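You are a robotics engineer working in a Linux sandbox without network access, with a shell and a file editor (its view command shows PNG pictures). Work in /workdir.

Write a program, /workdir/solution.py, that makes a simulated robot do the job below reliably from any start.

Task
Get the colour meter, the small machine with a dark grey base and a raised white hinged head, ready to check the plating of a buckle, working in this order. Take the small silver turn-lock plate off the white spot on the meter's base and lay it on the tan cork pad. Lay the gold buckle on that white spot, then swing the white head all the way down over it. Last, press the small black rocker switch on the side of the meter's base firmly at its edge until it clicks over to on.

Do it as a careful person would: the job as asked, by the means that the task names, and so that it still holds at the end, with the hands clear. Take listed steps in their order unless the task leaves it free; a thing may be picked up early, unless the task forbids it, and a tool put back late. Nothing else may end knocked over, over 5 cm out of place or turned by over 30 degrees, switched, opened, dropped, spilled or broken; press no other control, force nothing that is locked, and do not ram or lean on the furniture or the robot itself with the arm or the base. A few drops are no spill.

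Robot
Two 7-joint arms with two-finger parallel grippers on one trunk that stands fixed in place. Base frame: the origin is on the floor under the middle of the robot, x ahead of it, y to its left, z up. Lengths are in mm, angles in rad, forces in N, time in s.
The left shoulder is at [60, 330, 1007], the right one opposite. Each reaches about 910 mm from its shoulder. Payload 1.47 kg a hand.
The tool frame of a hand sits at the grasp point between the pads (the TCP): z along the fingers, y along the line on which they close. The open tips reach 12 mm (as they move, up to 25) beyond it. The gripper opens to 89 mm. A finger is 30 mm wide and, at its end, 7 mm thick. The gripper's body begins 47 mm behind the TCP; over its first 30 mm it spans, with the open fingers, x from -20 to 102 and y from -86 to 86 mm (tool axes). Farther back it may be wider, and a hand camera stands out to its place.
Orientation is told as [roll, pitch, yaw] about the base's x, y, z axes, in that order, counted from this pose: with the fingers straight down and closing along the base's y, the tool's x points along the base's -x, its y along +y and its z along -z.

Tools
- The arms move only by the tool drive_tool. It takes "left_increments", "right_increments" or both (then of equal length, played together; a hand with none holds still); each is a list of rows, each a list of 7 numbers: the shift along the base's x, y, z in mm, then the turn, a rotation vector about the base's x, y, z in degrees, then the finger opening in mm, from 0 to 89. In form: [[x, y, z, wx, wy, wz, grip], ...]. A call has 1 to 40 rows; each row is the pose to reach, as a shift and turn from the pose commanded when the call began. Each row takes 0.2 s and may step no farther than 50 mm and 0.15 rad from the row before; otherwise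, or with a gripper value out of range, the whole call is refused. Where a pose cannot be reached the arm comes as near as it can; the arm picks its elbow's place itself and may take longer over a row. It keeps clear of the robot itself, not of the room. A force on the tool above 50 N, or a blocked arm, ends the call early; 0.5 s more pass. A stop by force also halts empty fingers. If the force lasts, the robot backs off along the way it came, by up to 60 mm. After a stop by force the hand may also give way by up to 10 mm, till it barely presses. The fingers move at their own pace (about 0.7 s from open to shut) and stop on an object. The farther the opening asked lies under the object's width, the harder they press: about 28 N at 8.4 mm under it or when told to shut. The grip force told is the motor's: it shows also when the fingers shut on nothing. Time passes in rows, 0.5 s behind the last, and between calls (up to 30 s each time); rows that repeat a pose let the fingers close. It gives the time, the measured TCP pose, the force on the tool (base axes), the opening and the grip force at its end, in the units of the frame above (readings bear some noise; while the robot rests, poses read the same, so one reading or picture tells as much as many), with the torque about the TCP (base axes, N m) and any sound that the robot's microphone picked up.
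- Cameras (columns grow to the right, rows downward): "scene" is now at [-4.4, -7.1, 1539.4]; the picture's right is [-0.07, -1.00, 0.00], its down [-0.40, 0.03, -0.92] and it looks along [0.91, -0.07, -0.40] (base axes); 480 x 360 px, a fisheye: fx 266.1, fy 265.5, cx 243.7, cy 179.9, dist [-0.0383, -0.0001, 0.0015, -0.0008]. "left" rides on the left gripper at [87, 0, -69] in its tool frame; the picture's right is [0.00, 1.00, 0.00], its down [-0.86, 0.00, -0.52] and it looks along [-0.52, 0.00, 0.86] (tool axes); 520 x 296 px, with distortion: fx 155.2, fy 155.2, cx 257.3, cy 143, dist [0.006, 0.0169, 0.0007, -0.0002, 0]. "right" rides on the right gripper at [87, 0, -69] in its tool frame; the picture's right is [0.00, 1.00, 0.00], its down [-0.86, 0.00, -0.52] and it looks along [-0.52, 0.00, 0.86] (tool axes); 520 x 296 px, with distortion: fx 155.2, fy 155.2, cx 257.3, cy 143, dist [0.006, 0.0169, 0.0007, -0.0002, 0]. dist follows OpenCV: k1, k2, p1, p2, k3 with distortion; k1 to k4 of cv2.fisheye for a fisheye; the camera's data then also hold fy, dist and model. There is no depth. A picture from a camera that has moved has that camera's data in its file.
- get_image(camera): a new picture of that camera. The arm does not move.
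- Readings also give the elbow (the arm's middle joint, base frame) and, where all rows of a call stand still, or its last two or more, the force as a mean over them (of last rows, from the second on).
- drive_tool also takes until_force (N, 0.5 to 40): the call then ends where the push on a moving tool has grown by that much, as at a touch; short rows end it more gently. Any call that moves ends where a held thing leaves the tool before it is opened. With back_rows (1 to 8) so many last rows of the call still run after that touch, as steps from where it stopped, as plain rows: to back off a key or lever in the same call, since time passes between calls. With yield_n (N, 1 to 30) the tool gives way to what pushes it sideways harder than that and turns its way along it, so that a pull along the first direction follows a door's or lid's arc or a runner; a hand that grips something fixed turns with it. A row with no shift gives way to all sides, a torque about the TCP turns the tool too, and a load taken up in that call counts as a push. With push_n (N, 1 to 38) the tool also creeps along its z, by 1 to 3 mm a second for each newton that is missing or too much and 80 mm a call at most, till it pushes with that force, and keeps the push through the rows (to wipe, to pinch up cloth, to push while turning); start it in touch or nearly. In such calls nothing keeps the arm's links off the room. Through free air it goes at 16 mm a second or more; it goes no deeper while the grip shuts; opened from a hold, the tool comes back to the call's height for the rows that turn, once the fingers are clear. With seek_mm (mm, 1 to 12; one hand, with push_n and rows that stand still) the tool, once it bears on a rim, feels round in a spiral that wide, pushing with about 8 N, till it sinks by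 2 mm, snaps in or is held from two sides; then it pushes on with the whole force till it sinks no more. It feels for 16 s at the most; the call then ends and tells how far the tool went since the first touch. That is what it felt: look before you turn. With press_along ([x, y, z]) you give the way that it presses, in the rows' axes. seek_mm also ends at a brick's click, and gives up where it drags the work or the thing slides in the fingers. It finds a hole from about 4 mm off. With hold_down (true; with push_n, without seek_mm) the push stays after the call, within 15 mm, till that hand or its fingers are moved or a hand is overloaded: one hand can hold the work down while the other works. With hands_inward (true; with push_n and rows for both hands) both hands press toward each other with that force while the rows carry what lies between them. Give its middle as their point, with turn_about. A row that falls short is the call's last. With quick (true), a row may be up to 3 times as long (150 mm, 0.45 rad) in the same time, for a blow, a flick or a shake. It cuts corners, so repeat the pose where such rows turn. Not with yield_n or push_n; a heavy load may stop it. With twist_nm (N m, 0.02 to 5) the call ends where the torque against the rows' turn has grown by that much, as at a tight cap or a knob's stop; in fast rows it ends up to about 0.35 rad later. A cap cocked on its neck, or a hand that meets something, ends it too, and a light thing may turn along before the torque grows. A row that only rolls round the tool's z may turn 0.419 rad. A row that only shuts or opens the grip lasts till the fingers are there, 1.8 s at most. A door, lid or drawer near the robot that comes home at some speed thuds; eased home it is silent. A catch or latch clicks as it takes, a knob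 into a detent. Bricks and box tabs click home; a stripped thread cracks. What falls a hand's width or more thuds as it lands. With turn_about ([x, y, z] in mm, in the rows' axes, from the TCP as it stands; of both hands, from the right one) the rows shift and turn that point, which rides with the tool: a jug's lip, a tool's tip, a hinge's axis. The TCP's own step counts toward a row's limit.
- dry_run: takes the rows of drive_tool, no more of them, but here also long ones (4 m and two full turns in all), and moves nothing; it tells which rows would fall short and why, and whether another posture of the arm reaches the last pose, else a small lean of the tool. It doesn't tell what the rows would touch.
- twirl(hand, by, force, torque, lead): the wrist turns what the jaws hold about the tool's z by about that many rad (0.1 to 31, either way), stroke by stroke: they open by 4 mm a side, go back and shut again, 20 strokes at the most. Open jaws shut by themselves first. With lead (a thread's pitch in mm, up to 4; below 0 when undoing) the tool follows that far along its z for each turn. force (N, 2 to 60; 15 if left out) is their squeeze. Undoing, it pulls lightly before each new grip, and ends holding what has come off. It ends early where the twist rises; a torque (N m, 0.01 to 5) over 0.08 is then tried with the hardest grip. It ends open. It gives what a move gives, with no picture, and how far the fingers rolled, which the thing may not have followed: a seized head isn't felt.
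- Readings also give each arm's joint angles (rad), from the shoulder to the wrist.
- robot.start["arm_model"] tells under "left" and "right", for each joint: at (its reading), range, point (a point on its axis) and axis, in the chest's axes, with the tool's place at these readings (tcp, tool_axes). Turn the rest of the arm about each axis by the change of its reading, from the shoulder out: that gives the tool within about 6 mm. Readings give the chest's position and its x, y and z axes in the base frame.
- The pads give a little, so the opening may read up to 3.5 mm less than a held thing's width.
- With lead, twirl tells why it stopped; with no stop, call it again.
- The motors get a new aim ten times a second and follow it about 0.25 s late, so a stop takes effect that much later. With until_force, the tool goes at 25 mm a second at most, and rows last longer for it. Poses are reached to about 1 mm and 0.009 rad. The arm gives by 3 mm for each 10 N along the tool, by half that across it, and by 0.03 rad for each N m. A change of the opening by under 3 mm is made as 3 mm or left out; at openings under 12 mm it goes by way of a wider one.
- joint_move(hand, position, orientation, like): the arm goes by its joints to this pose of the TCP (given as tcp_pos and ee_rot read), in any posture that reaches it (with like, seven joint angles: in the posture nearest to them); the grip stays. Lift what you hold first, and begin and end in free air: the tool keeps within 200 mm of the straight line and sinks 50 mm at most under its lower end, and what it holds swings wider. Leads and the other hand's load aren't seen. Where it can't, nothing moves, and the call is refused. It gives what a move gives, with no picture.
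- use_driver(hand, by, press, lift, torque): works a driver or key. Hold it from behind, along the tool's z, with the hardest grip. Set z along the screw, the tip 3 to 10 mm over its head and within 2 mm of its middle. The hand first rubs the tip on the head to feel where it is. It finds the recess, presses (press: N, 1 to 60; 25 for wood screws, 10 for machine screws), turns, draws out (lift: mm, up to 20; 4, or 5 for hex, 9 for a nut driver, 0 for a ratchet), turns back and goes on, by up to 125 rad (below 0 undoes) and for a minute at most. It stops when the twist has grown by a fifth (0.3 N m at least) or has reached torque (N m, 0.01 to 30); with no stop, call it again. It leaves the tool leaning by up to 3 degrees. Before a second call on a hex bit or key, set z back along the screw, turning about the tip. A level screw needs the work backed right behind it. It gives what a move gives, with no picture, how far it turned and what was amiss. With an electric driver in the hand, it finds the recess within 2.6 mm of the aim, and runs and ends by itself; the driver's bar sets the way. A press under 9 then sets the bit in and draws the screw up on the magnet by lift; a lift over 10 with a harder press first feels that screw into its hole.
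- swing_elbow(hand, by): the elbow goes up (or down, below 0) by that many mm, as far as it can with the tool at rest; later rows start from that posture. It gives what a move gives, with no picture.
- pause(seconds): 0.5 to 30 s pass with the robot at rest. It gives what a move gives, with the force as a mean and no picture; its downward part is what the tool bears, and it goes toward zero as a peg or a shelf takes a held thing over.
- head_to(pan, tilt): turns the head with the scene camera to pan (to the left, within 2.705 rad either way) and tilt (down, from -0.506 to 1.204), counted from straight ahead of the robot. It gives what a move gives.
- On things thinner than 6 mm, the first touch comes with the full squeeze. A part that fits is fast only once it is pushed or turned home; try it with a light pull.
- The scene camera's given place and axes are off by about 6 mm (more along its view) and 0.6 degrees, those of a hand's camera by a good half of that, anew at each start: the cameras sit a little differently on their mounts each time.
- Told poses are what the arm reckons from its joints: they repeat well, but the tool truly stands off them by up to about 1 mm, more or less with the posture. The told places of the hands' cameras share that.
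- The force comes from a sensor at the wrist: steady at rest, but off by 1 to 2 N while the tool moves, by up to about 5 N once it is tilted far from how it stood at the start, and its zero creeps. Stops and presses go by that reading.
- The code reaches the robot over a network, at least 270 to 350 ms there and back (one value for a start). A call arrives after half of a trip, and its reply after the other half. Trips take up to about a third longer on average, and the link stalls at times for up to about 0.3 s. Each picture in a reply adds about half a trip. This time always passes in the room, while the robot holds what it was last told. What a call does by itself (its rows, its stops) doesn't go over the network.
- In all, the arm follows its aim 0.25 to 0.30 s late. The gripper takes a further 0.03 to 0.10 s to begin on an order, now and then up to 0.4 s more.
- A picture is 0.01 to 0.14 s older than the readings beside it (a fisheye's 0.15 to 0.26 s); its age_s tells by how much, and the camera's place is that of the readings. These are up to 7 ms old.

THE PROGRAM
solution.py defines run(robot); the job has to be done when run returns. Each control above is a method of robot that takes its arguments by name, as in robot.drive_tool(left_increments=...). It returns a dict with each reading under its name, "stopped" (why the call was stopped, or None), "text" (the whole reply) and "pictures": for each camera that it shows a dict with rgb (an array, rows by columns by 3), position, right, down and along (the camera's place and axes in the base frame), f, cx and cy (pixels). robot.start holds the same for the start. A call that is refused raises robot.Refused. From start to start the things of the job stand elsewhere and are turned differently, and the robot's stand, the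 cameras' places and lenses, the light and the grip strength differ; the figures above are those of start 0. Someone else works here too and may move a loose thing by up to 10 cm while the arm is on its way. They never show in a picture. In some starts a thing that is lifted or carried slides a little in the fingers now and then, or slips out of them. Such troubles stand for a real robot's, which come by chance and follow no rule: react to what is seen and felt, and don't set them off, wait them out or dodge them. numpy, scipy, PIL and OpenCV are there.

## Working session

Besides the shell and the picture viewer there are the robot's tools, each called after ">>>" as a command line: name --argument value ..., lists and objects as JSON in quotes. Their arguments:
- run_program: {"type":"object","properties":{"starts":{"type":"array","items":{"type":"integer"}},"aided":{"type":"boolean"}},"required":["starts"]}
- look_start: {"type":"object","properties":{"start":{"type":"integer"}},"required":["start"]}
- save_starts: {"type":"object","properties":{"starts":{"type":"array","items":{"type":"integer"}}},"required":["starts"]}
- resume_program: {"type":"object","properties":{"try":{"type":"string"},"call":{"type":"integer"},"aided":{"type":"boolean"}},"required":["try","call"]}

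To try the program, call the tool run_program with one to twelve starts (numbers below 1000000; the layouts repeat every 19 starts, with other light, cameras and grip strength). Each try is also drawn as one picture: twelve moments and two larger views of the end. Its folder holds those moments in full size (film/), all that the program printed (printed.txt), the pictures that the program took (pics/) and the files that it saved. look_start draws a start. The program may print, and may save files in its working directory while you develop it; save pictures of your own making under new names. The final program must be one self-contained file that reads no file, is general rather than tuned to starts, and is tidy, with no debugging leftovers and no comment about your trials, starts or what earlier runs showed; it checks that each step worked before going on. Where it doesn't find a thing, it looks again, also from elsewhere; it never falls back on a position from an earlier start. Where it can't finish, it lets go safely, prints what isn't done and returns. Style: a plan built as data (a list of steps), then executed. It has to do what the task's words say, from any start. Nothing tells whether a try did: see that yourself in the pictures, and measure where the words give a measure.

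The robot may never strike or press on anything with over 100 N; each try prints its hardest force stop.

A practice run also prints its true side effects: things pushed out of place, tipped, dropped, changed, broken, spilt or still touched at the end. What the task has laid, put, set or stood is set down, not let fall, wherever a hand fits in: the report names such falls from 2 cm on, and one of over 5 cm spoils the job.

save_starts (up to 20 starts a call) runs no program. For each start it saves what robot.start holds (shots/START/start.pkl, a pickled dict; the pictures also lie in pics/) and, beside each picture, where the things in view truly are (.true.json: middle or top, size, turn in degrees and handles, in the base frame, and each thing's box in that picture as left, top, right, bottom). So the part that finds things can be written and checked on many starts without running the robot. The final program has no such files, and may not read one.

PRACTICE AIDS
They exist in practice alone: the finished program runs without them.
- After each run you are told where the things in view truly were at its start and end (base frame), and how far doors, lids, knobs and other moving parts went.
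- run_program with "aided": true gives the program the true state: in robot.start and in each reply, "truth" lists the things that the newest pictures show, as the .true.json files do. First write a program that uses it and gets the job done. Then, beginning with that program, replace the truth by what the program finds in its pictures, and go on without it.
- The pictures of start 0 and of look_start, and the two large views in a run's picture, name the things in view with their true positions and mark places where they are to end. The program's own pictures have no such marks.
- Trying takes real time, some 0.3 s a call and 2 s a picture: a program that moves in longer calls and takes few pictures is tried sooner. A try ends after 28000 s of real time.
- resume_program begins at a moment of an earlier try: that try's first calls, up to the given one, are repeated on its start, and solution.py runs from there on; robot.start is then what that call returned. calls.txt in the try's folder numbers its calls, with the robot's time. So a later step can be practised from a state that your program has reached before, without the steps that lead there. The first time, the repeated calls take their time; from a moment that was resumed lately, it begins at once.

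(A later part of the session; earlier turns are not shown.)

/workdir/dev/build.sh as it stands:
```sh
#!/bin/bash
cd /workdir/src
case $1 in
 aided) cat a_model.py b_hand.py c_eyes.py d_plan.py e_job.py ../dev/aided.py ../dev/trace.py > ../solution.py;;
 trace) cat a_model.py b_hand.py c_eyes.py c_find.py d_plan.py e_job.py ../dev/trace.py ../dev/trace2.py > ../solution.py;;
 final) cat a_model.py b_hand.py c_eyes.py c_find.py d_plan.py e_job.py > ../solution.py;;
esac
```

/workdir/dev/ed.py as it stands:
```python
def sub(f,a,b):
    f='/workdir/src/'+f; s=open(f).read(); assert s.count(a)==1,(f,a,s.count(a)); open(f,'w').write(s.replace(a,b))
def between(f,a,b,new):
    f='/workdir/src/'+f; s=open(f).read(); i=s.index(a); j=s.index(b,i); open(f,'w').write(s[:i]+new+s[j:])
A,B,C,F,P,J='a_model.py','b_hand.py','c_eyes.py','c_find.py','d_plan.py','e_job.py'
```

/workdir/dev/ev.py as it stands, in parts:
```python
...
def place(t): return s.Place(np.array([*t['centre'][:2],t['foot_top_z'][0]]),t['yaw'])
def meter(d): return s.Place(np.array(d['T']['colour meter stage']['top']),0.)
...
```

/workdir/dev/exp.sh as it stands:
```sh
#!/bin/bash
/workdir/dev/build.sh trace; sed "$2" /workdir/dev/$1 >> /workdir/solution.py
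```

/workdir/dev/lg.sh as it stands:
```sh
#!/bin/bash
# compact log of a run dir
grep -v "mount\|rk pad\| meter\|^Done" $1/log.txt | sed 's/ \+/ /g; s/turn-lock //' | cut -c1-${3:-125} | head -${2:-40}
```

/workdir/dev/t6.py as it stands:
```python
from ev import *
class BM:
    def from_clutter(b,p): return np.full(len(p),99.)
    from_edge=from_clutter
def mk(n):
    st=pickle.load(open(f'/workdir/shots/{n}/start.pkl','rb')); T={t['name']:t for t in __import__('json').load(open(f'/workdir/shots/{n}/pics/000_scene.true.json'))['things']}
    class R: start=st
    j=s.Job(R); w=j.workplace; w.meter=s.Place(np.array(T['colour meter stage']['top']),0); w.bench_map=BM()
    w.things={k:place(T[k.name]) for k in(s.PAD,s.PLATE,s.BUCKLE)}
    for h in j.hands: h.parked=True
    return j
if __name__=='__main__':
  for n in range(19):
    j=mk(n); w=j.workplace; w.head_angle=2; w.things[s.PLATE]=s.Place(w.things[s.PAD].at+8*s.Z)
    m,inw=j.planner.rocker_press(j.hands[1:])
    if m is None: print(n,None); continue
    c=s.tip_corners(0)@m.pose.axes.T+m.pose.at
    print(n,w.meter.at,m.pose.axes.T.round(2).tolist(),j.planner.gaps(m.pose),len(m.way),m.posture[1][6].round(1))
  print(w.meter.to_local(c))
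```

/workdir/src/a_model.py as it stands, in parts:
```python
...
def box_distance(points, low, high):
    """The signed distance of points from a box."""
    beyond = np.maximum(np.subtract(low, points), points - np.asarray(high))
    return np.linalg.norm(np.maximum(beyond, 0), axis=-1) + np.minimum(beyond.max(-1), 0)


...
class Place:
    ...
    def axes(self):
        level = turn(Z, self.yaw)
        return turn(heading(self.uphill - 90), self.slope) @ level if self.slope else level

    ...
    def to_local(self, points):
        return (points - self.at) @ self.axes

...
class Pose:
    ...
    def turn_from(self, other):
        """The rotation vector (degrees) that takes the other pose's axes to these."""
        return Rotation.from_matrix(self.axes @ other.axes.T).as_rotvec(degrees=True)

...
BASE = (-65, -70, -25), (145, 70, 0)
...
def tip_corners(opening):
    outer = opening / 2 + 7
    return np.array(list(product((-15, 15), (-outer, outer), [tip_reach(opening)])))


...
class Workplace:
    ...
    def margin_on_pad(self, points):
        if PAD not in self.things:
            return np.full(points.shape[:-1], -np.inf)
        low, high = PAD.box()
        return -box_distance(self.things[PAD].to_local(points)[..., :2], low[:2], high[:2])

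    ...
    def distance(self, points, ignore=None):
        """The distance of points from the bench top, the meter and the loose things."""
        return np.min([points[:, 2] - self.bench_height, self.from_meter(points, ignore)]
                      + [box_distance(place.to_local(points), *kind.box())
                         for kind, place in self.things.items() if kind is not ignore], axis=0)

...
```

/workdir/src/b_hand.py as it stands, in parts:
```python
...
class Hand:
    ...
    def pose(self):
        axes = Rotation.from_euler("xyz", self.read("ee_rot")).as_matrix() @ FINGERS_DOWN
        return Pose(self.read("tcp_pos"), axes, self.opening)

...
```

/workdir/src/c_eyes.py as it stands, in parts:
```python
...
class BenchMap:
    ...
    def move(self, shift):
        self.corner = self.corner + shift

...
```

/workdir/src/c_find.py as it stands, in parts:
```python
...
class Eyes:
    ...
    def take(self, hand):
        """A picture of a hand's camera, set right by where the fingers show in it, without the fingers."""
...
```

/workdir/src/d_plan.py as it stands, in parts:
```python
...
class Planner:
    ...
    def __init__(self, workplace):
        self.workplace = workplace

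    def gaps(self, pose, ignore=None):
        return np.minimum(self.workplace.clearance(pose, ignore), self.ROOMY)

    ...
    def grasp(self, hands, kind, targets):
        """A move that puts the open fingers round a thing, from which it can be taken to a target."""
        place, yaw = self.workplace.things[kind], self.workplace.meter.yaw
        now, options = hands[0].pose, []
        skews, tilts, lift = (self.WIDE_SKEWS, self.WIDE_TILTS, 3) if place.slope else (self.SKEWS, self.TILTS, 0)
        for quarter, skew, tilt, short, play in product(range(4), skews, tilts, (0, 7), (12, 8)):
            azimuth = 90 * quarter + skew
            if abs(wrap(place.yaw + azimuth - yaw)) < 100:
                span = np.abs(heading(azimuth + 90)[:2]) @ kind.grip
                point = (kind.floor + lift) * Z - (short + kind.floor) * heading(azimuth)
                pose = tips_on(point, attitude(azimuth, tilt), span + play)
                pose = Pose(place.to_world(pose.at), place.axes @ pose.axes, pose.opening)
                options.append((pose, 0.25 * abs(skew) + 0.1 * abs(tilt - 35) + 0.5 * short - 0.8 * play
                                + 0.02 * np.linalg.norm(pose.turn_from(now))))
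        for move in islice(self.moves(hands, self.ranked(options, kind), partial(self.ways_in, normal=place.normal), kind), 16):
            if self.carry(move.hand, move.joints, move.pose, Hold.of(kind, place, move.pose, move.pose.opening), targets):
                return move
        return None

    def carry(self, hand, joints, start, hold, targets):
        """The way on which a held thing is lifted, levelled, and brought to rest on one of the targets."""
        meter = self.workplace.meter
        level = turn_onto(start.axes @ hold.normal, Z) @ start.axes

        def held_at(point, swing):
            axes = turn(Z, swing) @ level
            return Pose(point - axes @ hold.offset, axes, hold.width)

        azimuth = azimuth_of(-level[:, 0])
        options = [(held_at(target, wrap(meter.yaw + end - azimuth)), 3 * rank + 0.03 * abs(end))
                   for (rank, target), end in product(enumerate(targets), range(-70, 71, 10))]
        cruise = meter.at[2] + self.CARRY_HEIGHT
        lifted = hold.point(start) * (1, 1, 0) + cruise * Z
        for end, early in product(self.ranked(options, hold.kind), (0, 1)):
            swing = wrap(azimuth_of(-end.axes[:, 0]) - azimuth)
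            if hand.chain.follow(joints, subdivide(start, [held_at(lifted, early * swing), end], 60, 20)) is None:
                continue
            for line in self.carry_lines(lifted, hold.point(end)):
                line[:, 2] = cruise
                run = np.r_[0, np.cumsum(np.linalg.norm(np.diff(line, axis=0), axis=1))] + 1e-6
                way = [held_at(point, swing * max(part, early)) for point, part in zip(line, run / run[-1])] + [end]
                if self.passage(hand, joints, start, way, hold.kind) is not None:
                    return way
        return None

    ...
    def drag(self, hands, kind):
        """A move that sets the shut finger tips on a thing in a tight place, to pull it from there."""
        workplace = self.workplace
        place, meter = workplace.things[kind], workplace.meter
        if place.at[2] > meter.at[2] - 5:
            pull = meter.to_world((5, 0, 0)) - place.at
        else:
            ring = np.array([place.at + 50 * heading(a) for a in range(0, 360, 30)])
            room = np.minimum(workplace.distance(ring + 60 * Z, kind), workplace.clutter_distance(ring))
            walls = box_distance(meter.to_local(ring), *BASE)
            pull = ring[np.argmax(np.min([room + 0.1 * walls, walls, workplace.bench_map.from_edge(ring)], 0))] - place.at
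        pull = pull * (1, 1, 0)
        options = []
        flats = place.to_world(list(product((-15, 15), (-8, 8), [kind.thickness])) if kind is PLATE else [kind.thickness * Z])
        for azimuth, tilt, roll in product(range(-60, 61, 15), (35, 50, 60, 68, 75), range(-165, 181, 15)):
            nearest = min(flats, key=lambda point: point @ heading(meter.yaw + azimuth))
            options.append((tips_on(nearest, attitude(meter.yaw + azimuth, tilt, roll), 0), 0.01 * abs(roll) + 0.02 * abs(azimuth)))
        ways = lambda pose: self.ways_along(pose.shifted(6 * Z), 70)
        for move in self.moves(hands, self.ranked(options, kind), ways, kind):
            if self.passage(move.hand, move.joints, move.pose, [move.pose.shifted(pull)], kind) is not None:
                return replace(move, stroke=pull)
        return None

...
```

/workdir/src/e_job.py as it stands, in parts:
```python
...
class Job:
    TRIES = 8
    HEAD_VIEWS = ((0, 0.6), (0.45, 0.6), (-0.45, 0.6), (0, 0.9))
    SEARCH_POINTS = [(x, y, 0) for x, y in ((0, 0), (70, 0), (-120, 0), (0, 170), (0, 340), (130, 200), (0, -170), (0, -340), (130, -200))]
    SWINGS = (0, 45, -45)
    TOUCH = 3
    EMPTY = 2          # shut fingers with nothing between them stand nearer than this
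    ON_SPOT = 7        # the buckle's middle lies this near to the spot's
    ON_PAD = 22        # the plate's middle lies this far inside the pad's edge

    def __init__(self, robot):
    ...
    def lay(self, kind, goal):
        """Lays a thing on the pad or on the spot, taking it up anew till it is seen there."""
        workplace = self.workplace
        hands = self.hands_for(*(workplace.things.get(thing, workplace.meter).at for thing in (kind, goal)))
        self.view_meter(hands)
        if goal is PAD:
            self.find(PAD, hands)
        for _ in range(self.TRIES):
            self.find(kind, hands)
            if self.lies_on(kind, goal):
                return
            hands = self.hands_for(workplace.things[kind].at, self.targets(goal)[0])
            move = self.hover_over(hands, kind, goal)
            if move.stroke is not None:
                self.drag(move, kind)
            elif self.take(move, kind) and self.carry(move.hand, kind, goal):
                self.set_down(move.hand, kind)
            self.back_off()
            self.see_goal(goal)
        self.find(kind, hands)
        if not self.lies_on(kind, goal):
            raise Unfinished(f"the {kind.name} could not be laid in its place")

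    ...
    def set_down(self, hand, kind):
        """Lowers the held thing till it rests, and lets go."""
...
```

>>> run_program --starts '[47,48,49,50]'

```text
start 47: the program ran to its end; ended at 193 s after 73 calls; force stops 0; side effects: none; picture: runs/027_start47/film.png
truly, at the start (base frame, mm): turn-lock plate middle [735.0, 50.0, 1033.0], turned -90.0 degrees; cork pad middle [719.0, -233.0, 1004.0], turned 13.0 degrees; buckle middle [687.0, 468.0, 1002.0], turned -43.0 degrees; colour meter stage top [735.0, 50.0, 1025.0], turned 180.0 degrees; colour meter head middle [801.0, 50.0, 1148.0], turned to 64.5 degrees (shut 0.0, open 65.0)
truly, at the end (base frame, mm): turn-lock plate middle [721.0, -232.0, 1016.0], turned -91.0 degrees; cork pad middle [719.0, -233.0, 1004.0], turned 13.0 degrees; buckle middle [731.0, 50.0, 1027.0], turned -92.0 degrees; colour meter head middle [762.0, 50.0, 1077.0], turned to 1.8 degrees (shut 0.0, open 65.0); colour meter switch middle [780.0, -26.0, 1013.0], turned to 7.0 degrees (shut -7.0, open 7.0)
truly, parts that move: colour meter head turns from 0 (shut) to 65 (open) degrees: 64.5 at the start, 1.8 to 64.5 on the way, 1.8 at the end; counting scale tare key slides from 0 (shut) to 2 (open) mm: -0 at the start, -0 to -0 on the way, -0 at the end; sample key slides from 0 (shut) to 2 (open) mm: -0 at the start, -0 to -0 on the way, -0 at the end; colour meter switch turns from -7 (shut) to 7 (open) degrees: -7 at the start, -7 to 7 on the way, 7 at the end; counting scale pan slides from -2 (shut) to 12 (open) mm: 0.5 at the start, 0.5 to 0.5 on the way, 0.5 at the end
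Done: find the meter, the pad and the buckle.
Done: lay the turn-lock plate on the cork pad.
Done: lay the buckle on the white spot.
Done: swing the head down over the buckle.
Done: press the rocker switch on.
Done: take the hands clear.

start 48: the program ran to its end; ended at 173 s after 69 calls; force stops 0; side effects: none; picture: runs/027_start48/film.png
truly, at the start (base frame, mm): turn-lock plate middle [635.0, 50.0, 1033.0], turned -90.0 degrees; cork pad middle [697.0, -169.0, 1004.0], turned 16.0 degrees; buckle middle [622.0, 302.0, 1002.0], turned -19.0 degrees; colour meter stage top [635.0, 50.0, 1025.0], turned 180.0 degrees; colour meter head middle [701.0, 50.0, 1148.0], turned to 64.5 degrees (shut 0.0, open 65.0)
truly, at the end (base frame, mm): turn-lock plate middle [696.0, -172.0, 1016.0], turned -91.0 degrees; cork pad middle [697.0, -169.0, 1004.0], turned 16.0 degrees; buckle middle [634.0, 47.0, 1027.0], turned -40.0 degrees; colour meter stage top [635.0, 50.0, 1025.0], turned 180.0 degrees; colour meter head middle [662.0, 50.0, 1077.0], turned to 2.0 degrees (shut 0.0, open 65.0); colour meter switch middle [680.0, -26.0, 1013.0], turned to 7.0 degrees (shut -7.0, open 7.0)
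truly, parts that move: colour meter head turns from 0 (shut) to 65 (open) degrees: 64.5 at the start, 2 to 64.5 on the way, 2 at the end; counting scale tare key slides from 0 (shut) to 2 (open) mm: -0 at the start, -0 to -0 on the way, -0 at the end; sample key slides from 0 (shut) to 2 (open) mm: -0 at the start, -0 to -0 on the way, -0 at the end; colour meter switch turns from -7 (shut) to 7 (open) degrees: -7 at the start, -7 to 7 on the way, 7 at the end; counting scale pan slides from -2 (shut) to 12 (open) mm: 0.5 at the start, 0.5 to 0.5 on the way, 0.5 at the end
Done: find the meter, the pad and the buckle.
Done: lay the turn-lock plate on the cork pad.
Done: lay the buckle on the white spot.
Done: swing the head down over the buckle.
Done: press the rocker switch on.
Done: take the hands clear.

start 49: the program ran to its end; ended at 163 s after 67 calls; force stops 0; side effects: none; picture: runs/027_start49/film.png
truly, at the start (base frame, mm): turn-lock plate middle [685.0, 50.0, 1033.0], turned -90.0 degrees; cork pad middle [676.0, -293.0, 1004.0], turned -166.0 degrees; buckle middle [701.0, 217.0, 1002.0], turned -70.0 degrees; colour meter stage top [685.0, 50.0, 1025.0], turned 180.0 degrees; colour meter head middle [751.0, 50.0, 1148.0], turned to 64.5 degrees (shut 0.0, open 65.0)
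truly, at the end (base frame, mm): turn-lock plate middle [676.0, -292.0, 1016.0], turned -100.0 degrees; cork pad middle [676.0, -293.0, 1004.0], turned -166.0 degrees; buckle middle [682.0, 49.0, 1027.0], turned -95.0 degrees; colour meter head middle [712.0, 50.0, 1077.0], turned to 1.8 degrees (shut 0.0, open 65.0); colour meter switch middle [730.0, -26.0, 1013.0], turned to 7.0 degrees (shut -7.0, open 7.0)
truly, parts that move: colour meter head turns from 0 (shut) to 65 (open) degrees: 64.5 at the start, 1.8 to 64.5 on the way, 1.8 at the end; counting scale tare key slides from 0 (shut) to 2 (open) mm: -0 at the start, -0 to -0 on the way, -0 at the end; sample key slides from 0 (shut) to 2 (open) mm: -0 at the start, -0 to -0 on the way, -0 at the end; colour meter switch turns from -7 (shut) to 7 (open) degrees: -7 at the start, -7 to 7 on the way, 7 at the end
Done: find the meter, the pad and the buckle.
Done: lay the turn-lock plate on the cork pad.
Done: lay the buckle on the white spot.
Done: swing the head down over the buckle.
Done: press the rocker switch on.
Done: take the hands clear.

start 50: the program ran to its end; ended at 177 s after 69 calls; force stops 0; side effects: none; picture: runs/027_start50/film.png
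truly, at the start (base frame, mm): turn-lock plate middle [685.0, 0.0, 1033.0], turned -90.0 degrees; cork pad middle [790.0, -159.0, 1004.0], turned -92.0 degrees; buckle middle [575.0, 315.0, 1002.0], turned -19.0 degrees; colour meter stage top [685.0, 0.0, 1025.0], turned -180.0 degrees; colour meter head middle [751.0, 0.0, 1148.0], turned to 64.5 degrees (shut 0.0, open 65.0)
truly, at the end (base frame, mm): turn-lock plate middle [788.0, -161.0, 1016.0], turned -89.0 degrees; cork pad middle [790.0, -159.0, 1004.0], turned -92.0 degrees; buckle middle [683.0, -2.0, 1027.0], turned -40.0 degrees; colour meter stage top [685.0, 0.0, 1025.0], turned -180.0 degrees; colour meter head middle [712.0, 0.0, 1077.0], turned to 2.0 degrees (shut 0.0, open 65.0); colour meter switch middle [730.0, -76.0, 1013.0], turned to 7.0 degrees (shut -7.0, open 7.0)
truly, parts that move: colour meter head turns from 0 (shut) to 65 (open) degrees: 64.5 at the start, 2 to 64.5 on the way, 2 at the end; counting scale tare key slides from 0 (shut) to 2 (open) mm: -0 at the start, -0 to -0 on the way, -0 at the end; sample key slides from 0 (shut) to 2 (open) mm: -0 at the start, -0 to -0 on the way, -0 at the end; colour meter switch turns from -7 (shut) to 7 (open) degrees: -7 at the start, -7 to 7 on the way, 7 at the end; counting scale pan slides from -2 (shut) to 12 (open) mm: 0.5 at the start, 0.5 to 0.5 on the way, 0.5 at the end
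Done: find the meter, the pad and the buckle.
Done: lay the turn-lock plate on the cork pad.
Done: lay the buckle on the white spot.
Done: swing the head down over the buckle.
Done: press the rocker switch on.
Done: take the hands clear.
```

```bash
cd /workdir; cp solution.py dev/final_v1.py; echo 44; dev/lg.sh runs/026_start44 70 140 | tail -45; echo; grep -n "uf=3" runs/026_start44/trace.txt | cut -c1-150 | tail -24
```

```text
44
 [14] t=78.0 right plate: 1.30 at [6 0 0] 92 err [ 3 0 -2] 1 (0.9s)
 [14] t=86.6 felt 0.9 -> 999.2 (0.0s)
DROP plate pad -1
 [16] t=93.7 right plate: 1.22 at [ -70 -168 -18] 264 slope 16 up 242 err [-3 -3 6] -2 TILT 16 (1.8s)
 grasp right posture+3 az 99 tilt 21 roll -17 w 22 way 1 gaps [14. 25.] 0.5s
 [17] t=112.5 right plate: 1.13 at [ -70 -169 -18] 267 slope 19 up 241 err [-2 -4 6] 1 TILT 16 (2.0s)
DROP plate pad 5
 [19] t=129.6 MISS right plate: 0.63 at [-64 -64 0] 89 err [10 96 24] 56 TILT 13 (1.7s)
 [20] t=147.0 right plate: 1.13 at [ -70 -164 -20] 392 slope 14 up 260 err [ 2 -3 4] -1 TILT 13 (1.8s)
 grasp right az -67 tilt 46 roll 13 w 33 way 1 gaps [11. 25.] 0.4s
 [21] t=152.6 right plate: 1.20 at [ -72 -164 -20] 393 slope 11 up 243 err [ 1 -3 4] 0 TILT 13 (2.0s)
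 [24] t=174.9 right plate: 0.98 at [ -88 -218 -17] 90 err [-1 -2 -1] -1 (0.9s)
 [26] t=185.9 MISS left buckle: 0.05 at [ 13 285 -25] 97 err [ 14 -112 -1] -73 (0.3s)
 [27] t=202.9 left buckle: 1.08 at [ -2 396 -25] 171 err [ 0 0 -1] 1 (0.9s)
 grasp left posture-3 az 81 tilt 35 roll -0 w 57 way 1 gaps [12. 25.] 0.4s
 [28] t=219.8 left buckle: 0.87 at [ -1 398 -25] 168 err [ 0 1 -1] -2 (0.8s)
 [28] t=228.7 felt 0.9 -> 1000.1 (0.0s)
DROP buckle x -8 off 11
 [30] t=236.6 left buckle: 0.79 at [-13 84 -10] -86 slope 39 up -104 err [-2 -1 15] 4 TILT 37 (1.1s)
 grasp left posture+3 az -36 tilt 47 roll 55 w 57 way 1 gaps [ 8. 25.] 0.9s
 [31] t=253.7 left buckle: 0.92 at [-12 85 -11] -89 slope 39 up -97 err [-1 -1 14] 1 TILT 37 (1.0s)
 [33] t=265.8 left buckle: 0.95 at [-11 85 -12] -91 slope 39 up -95 err [ 1 -1 13] -1 TILT 37 (1.2s)
 grasp left az -45 tilt 49 roll 57 w 57 way 2 gaps [ 5. 25.] 1.7s
 [34] t=271.9 left buckle: 0.97 at [-11 85 -12] -93 slope 37 up -92 err [ 1 -1 13] -3 TILT 37 (1.1s)
 [36] t=283.8 left buckle: 0.91 at [-10 85 -12] -92 slope 38 up -99 err [ 2 -1 13] -2 TILT 37 (1.2s)
 grasp left az -47 tilt 47 roll 57 w 57 way 1 gaps [ 6. 25.] 1.4s
 [37] t=289.9 left buckle: 1.00 at [-11 85 -12] -93 slope 39 up -89 err [ 1 -1 13] -3 TILT 37 (1.1s)
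 [39] t=302.8 left buckle: 0.97 at [-10 85 -12] -93 slope 38 up -100 err [ 2 -1 13] -3 TILT 37 (1.2s)
 grasp left az -49 tilt 47 roll 57 w 57 way 1 gaps [ 6. 25.] 1.7s
 [40] t=308.4 left buckle: 1.05 at [ -9 85 -12] -93 slope 37 up -94 err [ 2 -1 13] -3 TILT 37 (1.0s)
 [42] t=321.3 left buckle: 0.98 at [-10 85 -12] -93 slope 39 up -98 err [ 2 -1 13] -3 TILT 37 (1.3s)
 grasp left az -47 tilt 48 roll 57 w 57 way 1 gaps [ 6. 25.] 1.2s
 [43] t=326.4 left buckle: 1.00 at [-11 85 -12] -93 slope 39 up -93 err [ 1 -2 13] -3 TILT 37 (1.2s)
 [45] t=338.8 left buckle: 0.94 at [-12 85 -12] -90 slope 35 up -87 err [ 1 -1 13] -0 TILT 37 (1.3s)
 grasp left posture-3 az 13 tilt 2 roll 77 w 49 way 1 gaps [14. 25.] 0.6s
 [46] t=356.5 left buckle: 1.04 at [-12 86 -12] -92 slope 41 up -94 err [ 1 0 13] -2 TILT 37 (1.0s)
DROP buckle x -3 off 12
 [48] t=372.7 left buckle: 0.51 at [ -6 93 -25] 12 err [-1 0 0] 2 (0.8s)
 grasp left posture+3 az -85 tilt 41 roll -0 w 61 way 1 gaps [ 4. 25.] 0.3s
 [49] t=389.2 left buckle: 0.93 at [ -6 89 -25] 12 err [-1 -3 0] 2 (0.9s)
 grasp NONE 0.2s
 drag left posture-3 az -0 tilt 35 roll 75 w 0 way 1 gaps [14. 25.] 1.1s
 [50] t=406.3 left buckle: 0.77 at [ -6 93 -25] 16 err [-1 1 0] 6 (1.1s)
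 [52] t=420.5 left buckle: 0.97 at [ -6 137 -25] 10 err [-1 1 0] 3 (0.9s)
Stopped: the buckle could not be laid in its place. Not done: lay the buckle on the white spot.

13:58.3 drive_tool right n=10 uf=3 p=[744.0, 73.2, 1051.3] r=[-0.569, 1.112, -2.723] F=[0.1, -0.2, 0.8] w=0.0 q=[-0.136, 0.824, 0.93, 1.417, 0.602, 0.
19:81.5 drive_tool right n=2 uf=3 p=[683.4, 99.0, 1065.7] r=[0.002, -0.667, 0.014] F=[-0.2, -0.6, 0.3] w=33.3 q=[0.356, 0.724, 0.628, 1.054, -0.972, 1
20:83.9 drive_tool right n=10 uf=3 p=[683.1, 99.5, 1056.7] r=[0.002, -0.667, 0.014] F=[-0.5, -0.4, 0.5] w=33.3 q=[0.351, 0.723, 0.623, 1.08, -0.977, 1
29:118.0 drive_tool right n=2 uf=3 p=[619.7, -63.6, 1050.8] r=[0.109, -0.344, 1.417] F=[0.2, 0.2, 0.0] w=22.1 q=[0.346, 0.454, -0.047, 1.248, 0.382, 1
30:120.5 drive_tool right n=9 uf=3 p=[617.2, -67.5, 1040.0] r=[0.109, -0.344, 1.417] F=[-0.1, 0.2, 0.9] w=22.1 q=[0.346, 0.435, -0.049, 1.306, 0.384, 
40:157.2 drive_tool right n=2 uf=3 p=[610.6, -49.6, 1047.4] r=[-0.234, -0.78, -0.85] F=[-0.6, -0.2, 0.2] w=33.3 q=[0.579, 0.761, 0.379, 0.909, -0.991,
41:159.7 drive_tool right n=10 uf=3 p=[610.7, -51.5, 1036.4] r=[-0.236, -0.78, -0.857] F=[-0.9, -0.5, 1.4] w=33.3 q=[0.569, 0.757, 0.379, 0.946, -0.98
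45:170.5 drive_tool right n=24 uf=3 p=[590.0, -116.7, 1041.5] r=[-0.009, -0.693, -0.011] F=[0.1, -0.4, 0.7] w=22.1 q=[0.044, -0.068, 0.386, 2.15, -0.5
58:223.4 drive_tool left n=2 uf=3 p=[683.8, 498.9, 1034.4] r=[-0.007, -0.609, 1.426] F=[-0.3, 0.4, 0.6] w=56.8 q=[-0.222, 0.468, 0.204, 1.36, -0.726, 
59:225.6 drive_tool left n=10 uf=3 p=[685.0, 497.7, 1026.2] r=[0.004, -0.607, 1.41] F=[-0.2, 0.6, 1.3] w=56.8 q=[-0.222, 0.475, 0.204, 1.368, -0.728, 
68:257.3 drive_tool left n=2 uf=3 p=[674.2, 207.8, 1044.7] r=[-0.714, -0.435, 0.494] F=[-0.1, 0.0, 0.3] w=56.8 q=[0.169, 0.093, -0.019, 1.995, 0.883, 
69:259.2 drive_tool left n=9 uf=3 p=[672.9, 204.8, 1041.0] r=[-0.714, -0.435, 0.494] F=[0.0, -0.1, 0.8] w=56.8 q=[0.173, 0.094, -0.016, 2.002, 0.89, 0
75:275.7 drive_tool left n=2 uf=3 p=[675.9, 208.3, 1043.1] r=[-0.761, -0.428, 0.379] F=[0.2, 0.1, 0.2] w=57.1 q=[0.171, 0.127, -0.086, 1.937, 1.019, 0
76:277.4 drive_tool left n=10 uf=3 p=[676.6, 207.1, 1041.5] r=[-0.757, -0.424, 0.379] F=[0.4, 0.2, 1.0] w=57.1 q=[0.175, 0.133, -0.086, 1.934, 1.011, 
82:293.7 drive_tool left n=2 uf=3 p=[677.9, 207.9, 1043.0] r=[-0.722, -0.408, 0.328] F=[0.1, 0.0, 0.2] w=57.1 q=[0.162, 0.148, -0.089, 1.894, 0.942, 0
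83:295.4 drive_tool left n=9 uf=3 p=[678.0, 205.3, 1041.3] r=[-0.722, -0.408, 0.328] F=[-0.1, 0.0, 0.7] w=57.1 q=[0.166, 0.152, -0.087, 1.895, 0.942, 
89:313.0 drive_tool left n=2 uf=3 p=[679.4, 209.0, 1043.7] r=[-0.735, -0.403, 0.311] F=[0.1, -0.1, 0.4] w=56.4 q=[0.154, 0.161, -0.096, 1.874, 0.958, 
90:314.9 drive_tool left n=10 uf=3 p=[679.4, 205.6, 1041.2] r=[-0.735, -0.403, 0.311] F=[0.1, -0.5, 1.3] w=56.4 q=[0.157, 0.166, -0.091, 1.876, 0.962,
96:330.2 drive_tool left n=2 uf=3 p=[678.0, 208.1, 1042.9] r=[-0.75, -0.414, 0.333] F=[0.0, 0.2, 0.2] w=57.1 q=[0.155, 0.15, -0.087, 1.899, 0.99, 0.67
97:331.8 drive_tool left n=9 uf=3 p=[677.9, 206.9, 1041.7] r=[-0.749, -0.414, 0.333] F=[0.0, -0.2, 0.6] w=57.1 q=[0.157, 0.15, -0.086, 1.901, 0.991, 0
105:360.3 drive_tool left n=2 uf=3 p=[673.9, 207.8, 1044.8] r=[-0.03, -0.008, 1.581] F=[0.1, 0.0, 0.5] w=49.3 q=[0.01, 0.564, 0.314, 1.075, -0.183, 1.
106:362.9 drive_tool left n=9 uf=3 p=[673.4, 197.0, 1032.3] r=[-0.038, -0.009, 1.573] F=[-0.2, 0.1, 0.8] w=49.3 q=[0.017, 0.553, 0.318, 1.129, -0.187,
118:411.3 drive_tool left n=3 uf=3 p=[674.7, 206.4, 1040.5] r=[-0.59, -0.152, 1.351] F=[0.0, -0.2, 0.4] w=0.0 q=[-0.122, 0.129, 0.356, 1.923, -0.344, 
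119:414.1 drive_tool left n=10 uf=3 p=[674.1, 207.1, 1028.3] r=[-0.597, -0.154, 1.36] F=[-0.4, -0.1, 0.3] w=0.0 q=[-0.115, 0.136, 0.347, 1.951, -0.38,
```

```bash
cd /workdir; echo 45; dev/lg.sh runs/026_start45 70 130; echo 46;  dev/lg.sh runs/026_start46 70 130
```

```text
45
 [5] t=23.5 MISS right plate: 0.78 at [-61 -64 0] 91 err [-62 -65 -4] 1 (1.7s)
 [6] t=29.5 right plate: 1.18 at [3 1 0] 91 err [ 3 0 -4] 1 (0.9s)
 grasp right az 1 tilt 38 roll -0 w 33 way 1 gaps [14. 25.] 0.4s
 [7] t=33.9 right plate: 1.04 at [4 1 0] 88 err [ 3 0 -4] -2 (0.9s)
 [7] t=43.5 felt 3.1 -> 999.3 (0.0s)
DROP plate pad 9
 [9] t=50.1 right plate: 1.27 at [ -50 -191 -20] 81 slope 14 up -35 err [-2 -2 4] 0 TILT 13 (1.6s)
 grasp right az -17 tilt 38 roll 10 w 33 way 1 gaps [13. 25.] 0.4s
 [10] t=55.1 right plate: 1.22 at [ -48 -191 -20] 80 slope 14 up -52 err [ 0 -2 4] -1 TILT 13 (2.0s)
DROP plate x 0 off 1
 [12] t=71.6 MISS right plate: 0.71 at [ -7 -74 -6] 265 slope 57 up 93 err [-7 6 19] -5 TILT 60 (1.9s)
 [13] t=76.8 MISS right plate: 0.60 at [-51 46 0] -1 err [-51 126 24] 89 TILT 60 (2.0s)
 [14] t=80.7 MISS right plate: 0.63 at [-49 45 0] -1 err [-50 125 24] 89 TILT 60 (1.8s)
 [15] t=85.2 MISS right plate: 0.79 at [ 5 -8 0] 72 err [ 5 72 24] -18 TILT 60 (1.9s)
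 [16] t=90.2 MISS right plate: 0.59 at [ 0 -63 0] 12 err [-1 17 24] -78 TILT 60 (1.9s)
 [17] t=107.3 MISS right plate: 0.63 at [ 1 -73 -6] 93 slope 66 up 87 err [ 0 7 18] 3 TILT 60 (1.8s)
 [18] t=127.5 MISS right plate: 0.58 at [-41 -54 0] 0 err [-42 26 24] -90 TILT 60 (1.8s)
 [19] t=146.1 MISS left plate: 0.64 at [-49 47 0] 91 err [-49 127 24] 1 TILT 60 (0.9s)
 [20] t=150.0 MISS left plate: 0.68 at [-40 349 -25] 56 err [-40 429 -1] -34 TILT 60 (0.8s)
 [21] t=154.0 MISS left plate: 0.47 at [115 72 0] 176 err [115 152 24] 86 TILT 60 (0.8s)
 [22] t=164.5 MISS right plate: 0.75 at [-59 -57 0] 91 err [-60 23 24] 1 TILT 60 (1.9s)
 [23] t=169.1 MISS right plate: 0.66 at [ 20 -19 0] 149 err [20 60 24] 59 TILT 60 (2.0s)
 [24] t=188.1 right plate: 1.11 at [ 1 -75 -8] 88 slope 56 up 89 err [ 0 5 16] -2 TILT 60 (1.9s)
 grasp right posture-3 az 46 tilt 55 roll -80 w 35 way 1 gaps [ 9. 25.] 0.7s
 [25] t=207.8 right plate: 0.94 at [ -1 -74 -6] 89 slope 59 up 94 err [-1 6 18] -1 TILT 60 (2.4s)
 [28] t=233.4 right plate: 0.98 at [ -37 -256 -17] 101 err [-4 -1 -1] -2 (0.8s)
 [30] t=251.2 MISS left buckle: 0.06 at [ 48 252 -25] 72 err [ 86 -97 -1] 19 (0.3s)
 [31] t=268.7 left buckle: 0.81 at [-40 349 -25] 52 err [-1 -1 -1] -1 (0.8s)
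 grasp left az -38 tilt 35 roll -0 w 57 way 1 gaps [12. 25.] 1.2s
 [32] t=273.6 left buckle: 0.97 at [-40 351 -25] 52 err [-2 1 -1] -1 (0.7s)
 [32] t=282.3 felt 0.1 -> 999.4 (0.0s)
DROP buckle x 8 off 0
 [34] t=291.7 left buckle: 1.00 at [ 15 85 -14] 267 slope 36 up 265 err [ 2 -3 11] -3 TILT 36 (1.1s)
 grasp left az -44 tilt 47 roll 53 w 57 way 1 gaps [ 5. 25.] 0.4s
 [35] t=297.6 left buckle: 1.01 at [ 16 84 -14] 268 slope 36 up 266 err [ 3 -4 11] -2 TILT 36 (1.0s)
 [37] t=309.8 left buckle: 1.00 at [ 14 85 -14] 267 slope 35 up 269 err [ 2 -4 11] -3 TILT 36 (1.1s)
 grasp left az -41 tilt 48 roll 50 w 57 way 1 gaps [ 5. 25.] 0.4s
 [38] t=314.4 left buckle: 1.00 at [ 16 85 -14] 268 slope 36 up 268 err [ 4 -4 11] -2 TILT 36 (0.9s)
 [40] t=326.7 left buckle: 0.98 at [ 16 93 -25] 94 err [-2 -1 -1] 4 (1.4s)
 grasp left az -86 tilt 41 roll -0 w 49 way 1 gaps [ 5. 25.] 0.4s
 [41] t=334.0 left buckle: 0.94 at [ 17 97 -25] 89 err [ 0 3 -1] -1 (0.5s)
 [41] t=342.5 felt 0.0 -> 999.4 (0.0s)
DROP buckle x 2 off 13
 [43] t=348.4 left buckle: 1.01 at [ -1 94 -25] 96 err [ 0 1 -1] 1 (1.1s)
 grasp left az -84 tilt 41 roll -0 w 49 way 1 gaps [ 6. 25.] 0.3s
 [44] t=353.3 left buckle: 1.08 at [ 0 95 -25] 95 err [ 1 2 -1] -0 (1.0s)
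 [44] t=362.0 felt -0.1 -> 999.3 (0.0s)
 [47] t=373.7 left buckle: 0.92 at [-2 1 0] 150 err [-2 1 -1] 0 (0.6s)
46
 [4] t=22.9 right plate: 1.33 at [1 0 0] 90 err [-1 0 0] 0 (1.0s)
 grasp right az 0 tilt 35 roll -0 w 33 way 1 gaps [14. 25.] 0.4s
 [5] t=28.1 right plate: 1.28 at [2 0 0] 91 err [1 0 0] 1 (0.9s)
 [5] t=37.3 felt -0.6 -> 999.5 (0.0s)
DROP plate x -28 off 16
 [7] t=43.5 right plate: 1.05 at [-25 -88 -14] 87 slope 35 up 83 err [ 4 4 10] -3 TILT 37 (2.2s)
 grasp right az 72 tilt 10 roll -165 w 22 way 1 gaps [14. 25.] 0.4s
 [8] t=51.8 right plate: 1.04 at [-30 -84 -11] 91 slope 48 up 90 err [-1 8 14] 1 TILT 37 (2.3s)
DROP plate x 4 off 15
 [10] t=71.5 right plate: 1.06 at [ 23 -86 -25] 2 err [7 1 0] 2 TILT 32 (2.0s)
 grasp NONE 0.2s
 drag right az 30 tilt 35 roll -60 w 0 way 1 gaps [12. 25.] 1.0s
 [11] t=78.6 right plate: 1.18 at [ 23 -87 -25] 1 err [7 0 0] 1 TILT 32 (1.9s)
 [13] t=93.0 right plate: 1.42 at [ 21 -91 -25] -11 err [1 0 0] -1 (2.2s)
 grasp right posture+3 az 79 tilt 41 roll -0 w 33 way 1 gaps [ 4. 25.] 0.4s
 [14] t=113.3 right plate: 1.10 at [ 19 -87 -25] 166 err [-1 3 0] -4 (2.3s)
 grasp NONE 0.2s
 drag right posture-3 az -0 tilt 35 roll -75 w 0 way 1 gaps [14. 25.] 1.0s
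 [15] t=134.2 right plate: 1.13 at [ 20 -92 -25] 170 err [ 1 -2 0] -0 (1.8s)
 grasp right posture+3 az 80 tilt 41 roll -0 w 33 way 1 gaps [ 5. 25.] 0.3s
 [16] t=153.4 right plate: 1.03 at [ 19 -88 -25] 167 err [-1 3 0] -3 (2.2s)
 [16] t=164.0 felt -0.2 -> 999.4 (0.0s)
 [19] t=177.4 right plate: 1.03 at [ -59 -199 -17] 121 err [ 0 0 -1] 1 (1.0s)
 [21] t=189.1 MISS left buckle: none (0.1s)
 [22] t=205.0 left buckle: 0.73 at [-103 400 -25] 138 err [ 0 0 -1] 3 (0.6s)
 grasp left az -42 tilt 35 roll -0 w 49 way 1 gaps [12. 25.] 0.8s
 [23] t=209.3 left buckle: 0.89 at [-103 399 -25] 135 err [-1 0 -1] -0 (0.6s)
 [23] t=217.8 felt 0.4 -> 999.8 (0.0s)
DROP buckle x -20 off 16
 [25] t=226.2 left buckle: 0.80 at [-14 90 -25] -1 err [-2 -1 0] -0 (1.2s)
 grasp left az -91 tilt 41 roll -0 w 57 way 1 gaps [ 4. 25.] 0.3s
 [26] t=232.7 left buckle: 0.76 at [-13 89 -25] -0 err [-1 -2 0] 1 (0.9s)
 [26] t=242.0 felt -0.2 -> 999.6 (0.0s)
 !! 243.8 drive_tool left stopped in row 5 (left hand): the held thing left the tool; the commanded pose is now the measured one N
DROP buckle x -5 off 4
 [28] t=245.7 left buckle: 0.56 at [-14 91 -25] 3 err [-2 0 0] 2 (1.1s)
 grasp left az -87 tilt 41 roll -0 w 57 way 1 gaps [ 4. 25.] 0.3s
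 [29] t=250.6 left buckle: 0.82 at [-13 88 -25] 2 err [-1 -3 0] 1 (1.0s)
 grasp NONE 0.2s
 drag left posture-3 az 15 tilt 35 roll 75 w 0 way 1 gaps [14. 25.] 1.0s
 [30] t=267.8 left buckle: 0.56 at [-10 90 -25] 1 err [2 0 0] -0 (1.0s)
 [32] t=282.4 left buckle: 0.85 at [-10 127 -25] 2 err [ 2 -1 0] 1 (0.7s)
 grasp left az 2 tilt 35 roll -0 w 49 way 1 gaps [12. 25.] 0.3s
 [33] t=290.4 left buckle: 0.97 at [-13 127 -25] 2 err [-2 -1 0] 1 (0.7s)
 [33] t=298.9 felt 0.2 -> 999.8 (0.0s)
 [37] t=312.4 left buckle: 0.72 at [ 0 -1 0] 180 err [-1 -2 0] 1 (0.8s)
```

```bash
cd /workdir; grep "rk pad" runs/026_start46/log.txt | sed 's/ \+/ /g' | cut -c1-200; echo; awk '$1>205 && $1<235' runs/026_start45/trace.txt | cut -c1-135; grep -c . runs/026_start4[3-6]/trace.txt; grep -h '!!' runs/0[12]*/log.txt | grep -v click | cut -c1-110 | sort | uniq -c | sort -rn | head -20
```

```text
 [1] t=10.9 meter: 0.66 at [ 687 103 1025] -0 | rk pad: 0.90 at [ -50 -163 -25] 4 err [5 1 0] -0 | buckle: 0.44 at [-102 402 -25] 128 err [3 7 0] -7 (4.3s)
 [3] t=22.9 right rk pad: 0.74 at [ -52 -163 -25] 4 err [ 0 -2 0] 0 (0.3s)
 [6] t=43.5 right rk pad: 0.86 at [ -51 -162 -25] 4 err [ 0 -1 0] -0 (0.3s)
 [9] t=71.5 right rk pad: 0.87 at [ -51 -165 -25] 2 err [0 0 0] -0 (0.3s)
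 [12] t=93.0 right rk pad: 0.86 at [ -57 -198 -25] 1 err [-1 -1 0] 1 (0.3s)
 [17] t=167.1 right rk pad: 0.80 at [ -50 -194 -25] -0 err [ 6 3 -1] -0 (0.3s)
 [18] t=177.4 right rk pad: 0.73 at [ -50 -197 -25] -0 err [ 6 0 -1] -0 (0.3s)
Done: lay the turn-lock plate on the cork pad.

207.8 drive_tool right n=19 uf= p=[710.0, -33.6, 1062.0] r=[0.941, -0.153, -0.658] F=[-0.3, 0.1, 0.0] w=34.7 q=[0.276, 0.337, 0.15, 1.7
213.0 drive_tool right n=2 uf=3 p=[728.3, -10.5, 1044.8] r=[0.948, -0.148, -0.66] F=[-0.2, 0.0, 0.2] w=35.3 q=[0.3, 0.442, 0.161, 1.606
215.7 drive_tool right n=9 uf=3 p=[727.4, 0.2, 1037.7] r=[0.954, -0.143, -0.66] F=[-0.2, -0.2, 1.2] w=35.3 q=[0.304, 0.463, 0.182, 1.59
216.8 drive_tool right n=1 uf= p=[727.7, -1.4, 1037.7] r=[0.954, -0.143, -0.66] F=[-0.5, 0.0, 0.1] w=35.3 q=[0.302, 0.461, 0.182, 1.6, 
218.5 drive_tool right n=2 uf= p=[727.9, -1.6, 1038.2] r=[0.956, -0.143, -0.661] F=[0.1, -1.2, 1.1] w=22.9 q=[0.302, 0.459, 0.182, 1.6,
223.6 drive_tool right n=20 uf= p=[689.7, -156.6, 1068.6] r=[-0.028, -0.694, 0.003] F=[0.1, -0.1, -0.3] w=22.9 q=[0.812, 0.188, -0.538,
228.7 drive_tool right n=24 uf=3 p=[690.5, -156.6, 1041.2] r=[-0.028, -0.694, 0.003] F=[0.1, 0.0, 0.6] w=22.9 q=[0.799, 0.215, -0.532, 
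229.8 drive_tool right n=1 uf= p=[690.5, -156.6, 1041.2] r=[-0.028, -0.694, 0.003] F=[0.1, -0.2, 0.3] w=22.9 q=[0.799, 0.215, -0.532, 1
231.3 drive_tool right n=2 uf= p=[690.5, -156.6, 1041.2] r=[-0.028, -0.694, 0.003] F=[0.0, -0.1, 0.1] w=36.3 q=[0.799, 0.215, -0.532, 1
233.4 drive_tool right n=5 uf= p=[619.5, -153.6, 1116.6] r=[-0.028, -0.694, 0.005] F=[0.0, -0.2, 0.2] w=36.3 q=[0.874, -0.084, -0.489, 
runs/026_start43/trace.txt:31
runs/026_start44/trace.txt:125
runs/026_start45/trace.txt:102
runs/026_start46/trace.txt:86
      1   !! 82.4 drive_tool right stopped in row 15 (right hand): the held thing left the tool; the commanded pose is
      1   !! 81.9 drive_tool right None None  REACH
      1   !! 81.6 drive_tool right stopped in row 9 (right hand): the held thing left the tool; the commanded pose is 
      1   !! 81.4 drive_tool right stopped in row 6 (right hand): the held thing left the tool; the commanded pose is 
      1   !! 80.2 drive_tool left stopped in row 8 (left hand): the held thing left the tool; the commanded pose is no
      1   !! 77.6 drive_tool right None None  REACH
      1   !! 65.7 drive_tool left stopped in row 5 (left hand): the held thing left the tool; the commanded pose is no
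      1   !! 47.2 drive_tool right stopped in row 14 (right hand): the held thing left the tool; the commanded pose is
      1   !! 46.3 drive_tool right stopped in row 8 (right hand): the held thing left the tool; the commanded pose is 
      1   !! 308.5 drive_tool right None None  REACH
      1   !! 304.3 drive_tool right None None  REACH
      1   !! 243.8 drive_tool left stopped in row 5 (left hand): the held thing left the tool; the commanded pose is n
      1   !! 171.9 drive_tool right None None  REACH
      1   !! 168.3 drive_tool right None None  REACH
      1   !! 123.7 drive_tool right None None  REACH
      1   !! 119.9 drive_tool right None None  REACH
      1   !! 1152.2 drive_tool right None None  REACH
      1   !! 1148.5 drive_tool right None None  REACH
```

```bash
cd /workdir/dev; cat > /tmp/e1.py <<'EOF'
import sys; sys.path.insert(0,'/workdir/dev')
from ed import *
sub(P,"""        self.workplace = workplace

    def gaps""","""        self.workplace = workplace
        self.missed = []    # the poses in which the fingers failed to take something

    def gaps""")
sub(P,"""                options.append((pose, 0.25 * abs(skew) + 0.1 * abs(tilt - 35) + 0.5 * short - 0.8 * play
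                                + 0.02 * np.linalg.norm(pose.turn_from(now))))
""","""                tips = tip_corners(pose.opening) @ pose.axes.T + pose.at
                if not place.slope or self.workplace.distance(tips, kind).min() > -1:
                    options.append((pose, 0.25 * abs(skew) + 0.1 * abs(tilt - 35) + 0.5 * short - 0.8 * play
                                    + 0.02 * np.linalg.norm(pose.turn_from(now)) + 8 * self.misses_like(pose)))
""")
sub(P,"""    def carry(self, hand, joints""","""    def misses_like(self, pose):
        return sum(np.linalg.norm(pose.at - old.at) < 20 and np.linalg.norm(pose.turn_from(old)) < 20 for old in self.missed)

    def carry(self, hand, joints""")
sub(P,"""            walls = box_distance(meter.to_local(ring), *BASE)
""","""            walls = np.minimum(box_distance(meter.to_local(ring), *BASE), np.abs(workplace.margin_on_pad(ring)))
""")
sub(J,"""            elif self.take(move, kind) and self.carry(move.hand, kind, goal):
                self.set_down(move.hand, kind)
""","""            elif not self.take(move, kind):
                self.planner.missed.append(move.pose)
            elif self.carry(move.hand, kind, goal):
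                self.set_down(move.hand, kind)
""")
sub(J,"    TRIES = 8\n","    TRIES = 10\n")
EOF
python3 /tmp/e1.py; grep -n "np.abs(workplace.margin" ../src/d_plan.py; cat t11.py | head -40
```

```text
174:            walls = np.minimum(box_distance(meter.to_local(ring), *BASE), np.abs(workplace.margin_on_pad(ring)))
from t6 import *
from multiprocessing import Pool
def one(a):
    n,k,side=a; j=mk(n); w=j.workplace; kind={'p':s.PLATE,'b':s.BUCKLE}[k]; rng=np.random.default_rng(n); out=[]
    if k=='b': w.things[s.PLATE]=s.Place(w.things[s.PAD].at+8*s.Z)
    for i in range(8):
        foot=w.meter.to_world([[rng.uniform(-40,25 if side<0 else 60),side*70,-25]])
        g=[p for p,_ in s.leaning(kind,foot,-90*side,25) if 28<p.slope<56 and (i%2 or abs(s.wrap(p.yaw,90))<16)]
        p=w.things[kind]=g[rng.integers(len(g))]; t=time.time()
        goal=s.PAD if k=='p' else s.SPOT; hands=j.hands_for(p.at)
        m=j.planner.grasp(hands,kind,j.targets(goal)); d=m or j.planner.drag(hands,kind)
        out.append(f"{p.slope}/{s.wrap(p.yaw-p.uphill,180):.0f}:"+(f'{j.planner.gaps(m.pose,kind)[0]:.0f}' if m else 'DRAG' if d else 'NONE')+f'({time.time()-t:.0f}s)')
    return f'{k} {n} {w.meter.at[:2]} '+' '.join(out)
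if __name__=='__main__':
    for r in Pool(2).imap(one,[(n,k,sd) for k,sd in(('p',-1),('b',1)) for n in (0,1,2,3,4,7)]): print(r)
```

```bash
cd /workdir/dev; sed -i 's/np.abs(workplace.margin_on_pad(ring))/-workplace.margin_on_pad(ring)/' ../src/d_plan.py; ./build.sh trace; head -20 ev.py; timeout 550 python3 t11.py
```

```text
import glob,pickle,time,sys,types,numpy as np,cv2
np.set_printoptions(precision=2,suppress=True,linewidth=200)
src=''.join(open('/workdir/src/'+f).read() for f in('a_model.py','b_hand.py','c_eyes.py','c_find.py','d_plan.py','e_job.py'))
s=types.ModuleType('s'); sys.modules['s']=s; exec(compile(src,'all','exec'),s.__dict__)
from scipy.spatial.transform import Rotation as Rot
def L(f):
    d=pickle.load(open(f,'rb')); d['T']={t['name']:t for t in d.get('truth') or []}; d['f']=f.split('runs/')[-1]
    st=d['state']; p=d['pic']
    if p['model']!='fisheye':
        d['side']=h=min(('left','right'),key=lambda h:abs(np.linalg.norm(np.array(st[h+'_tcp_pos'])-p['position'])-111))
        d['pose']=s.Pose(np.array(st[h+'_tcp_pos']),Rot.from_euler('xyz',st[h+'_ee_rot']).as_matrix()@s.FINGERS_DOWN,st[h+'_width'])
    return d
def place(t): return s.Place(np.array([*t['centre'][:2],t['foot_top_z'][0]]),t['yaw'])
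def meter(d): return s.Place(np.array(d['T']['colour meter stage']['top']),0.)
def draw(P,cues,c,r,k=5):
    uv=P.pixels(c[None])[0]; im=cv2.resize(cv2.getRectSubPix(np.ascontiguousarray(P.shot['rgb'][...,::-1]),(2*r,int(1.4*r)),tuple(map(float,uv))),None,fx=k,fy=k,interpolation=cv2.INTER_CUBIC)
    for cue in cues:
        for q in (P.pixels(cue.points)-uv+[r,int(1.4*r)/2])*k: cv2.circle(im,tuple(map(int,q)),1,(0,0,255) if cue.map=='edges' else (0,255,0) if cue.weight>0 else (255,0,0),-1)
    return im[::-1,::-1] if P.shot['model']!='fisheye' else im
def sheet(o,n):
p 0 [735.  50.] 54/75:7(0s) 30/45:12(1s) 54/0:10(6s) 54/-45:11(1s) 54/-15:12(0s) 54/-60:8(1s) 42/15:7(0s) 54/-45:11(1s)
p 1 [585. -50.] 42/-75:11(1s) 42/-15:13(0s) 42/15:9(2s) 42/45:7(0s) 42/15:10(0s) 54/60:8(0s) 30/-15:14(0s) 30/-45:11(0s)
p 2 [635.  50.] 42/0:14(0s) 42/45:7(0s) 54/15:7(1s) 42/-75:8(0s) 30/-15:14(0s) 42/0:14(0s) 54/15:7(0s) 54/-90:12(1s)
p 3 [735.  50.] 30/15:13(2s) 54/30:8(0s) 30/0:4(2s) 30/15:13(0s) 42/15:7(1s) 54/15:8(3s) 42/75:7(1s) 42/60:8(1s)
p 4 [685. 100.] 30/-15:6(1s) 54/75:7(0s) 42/75:14(1s) 42/-75:11(1s) 42/-90:4(1s) 30/30:10(0s) 54/15:7(1s) 54/-30:13(0s)
p 7 [735. 100.] 30/-75:6(0s) 54/-30:13(0s) 30/0:4(1s) 42/45:7(0s) 54/75:7(0s) 54/-45:11(0s) 54/-75:7(3s) 42/45:7(0s)
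b 0 [735.  50.] 30/-90:DRAG(2s) 30/45:3(0s) 30/15:14(4s) 54/-45:12(3s) 54/-15:10(0s) 54/-60:14(0s) 42/15:12(0s) 54/-45:13(0s)
b 1 [585. -50.] 42/-75:8(1s) 42/-15:11(0s) 42/15:12(0s) 54/45:13(0s) 42/15:12(0s) 54/60:14(0s) 30/-15:14(0s) 30/-45:3(0s)
b 2 [635.  50.] 42/0:13(1s) 42/45:11(2s) 30/75:14(0s) 30/-75:DRAG(4s) 30/-15:14(0s) 42/0:13(1s) 54/15:14(0s) 54/-90:7(2s)
b 3 [735.  50.] 30/15:14(2s) 54/30:12(0s) 30/0:DRAG(4s) 30/15:6(1s) 42/15:12(0s) 54/15:14(0s) 54/75:12(0s) 54/60:14(0s)
b 4 [685. 100.] 30/-15:4(4s) 30/-90:DRAG(5s) 54/75:12(0s) 30/-75:13(2s) 42/-90:DRAG(5s) 30/30:4(0s) 30/75:13(1s) 54/-30:14(0s)
b 7 [735. 100.] 30/-75:3(1s) 54/-30:14(0s) 30/0:13(1s) 42/45:11(3s) 54/75:13(0s) 54/-45:14(1s) 54/-75:13(0s) 42/45:10(0s)
```

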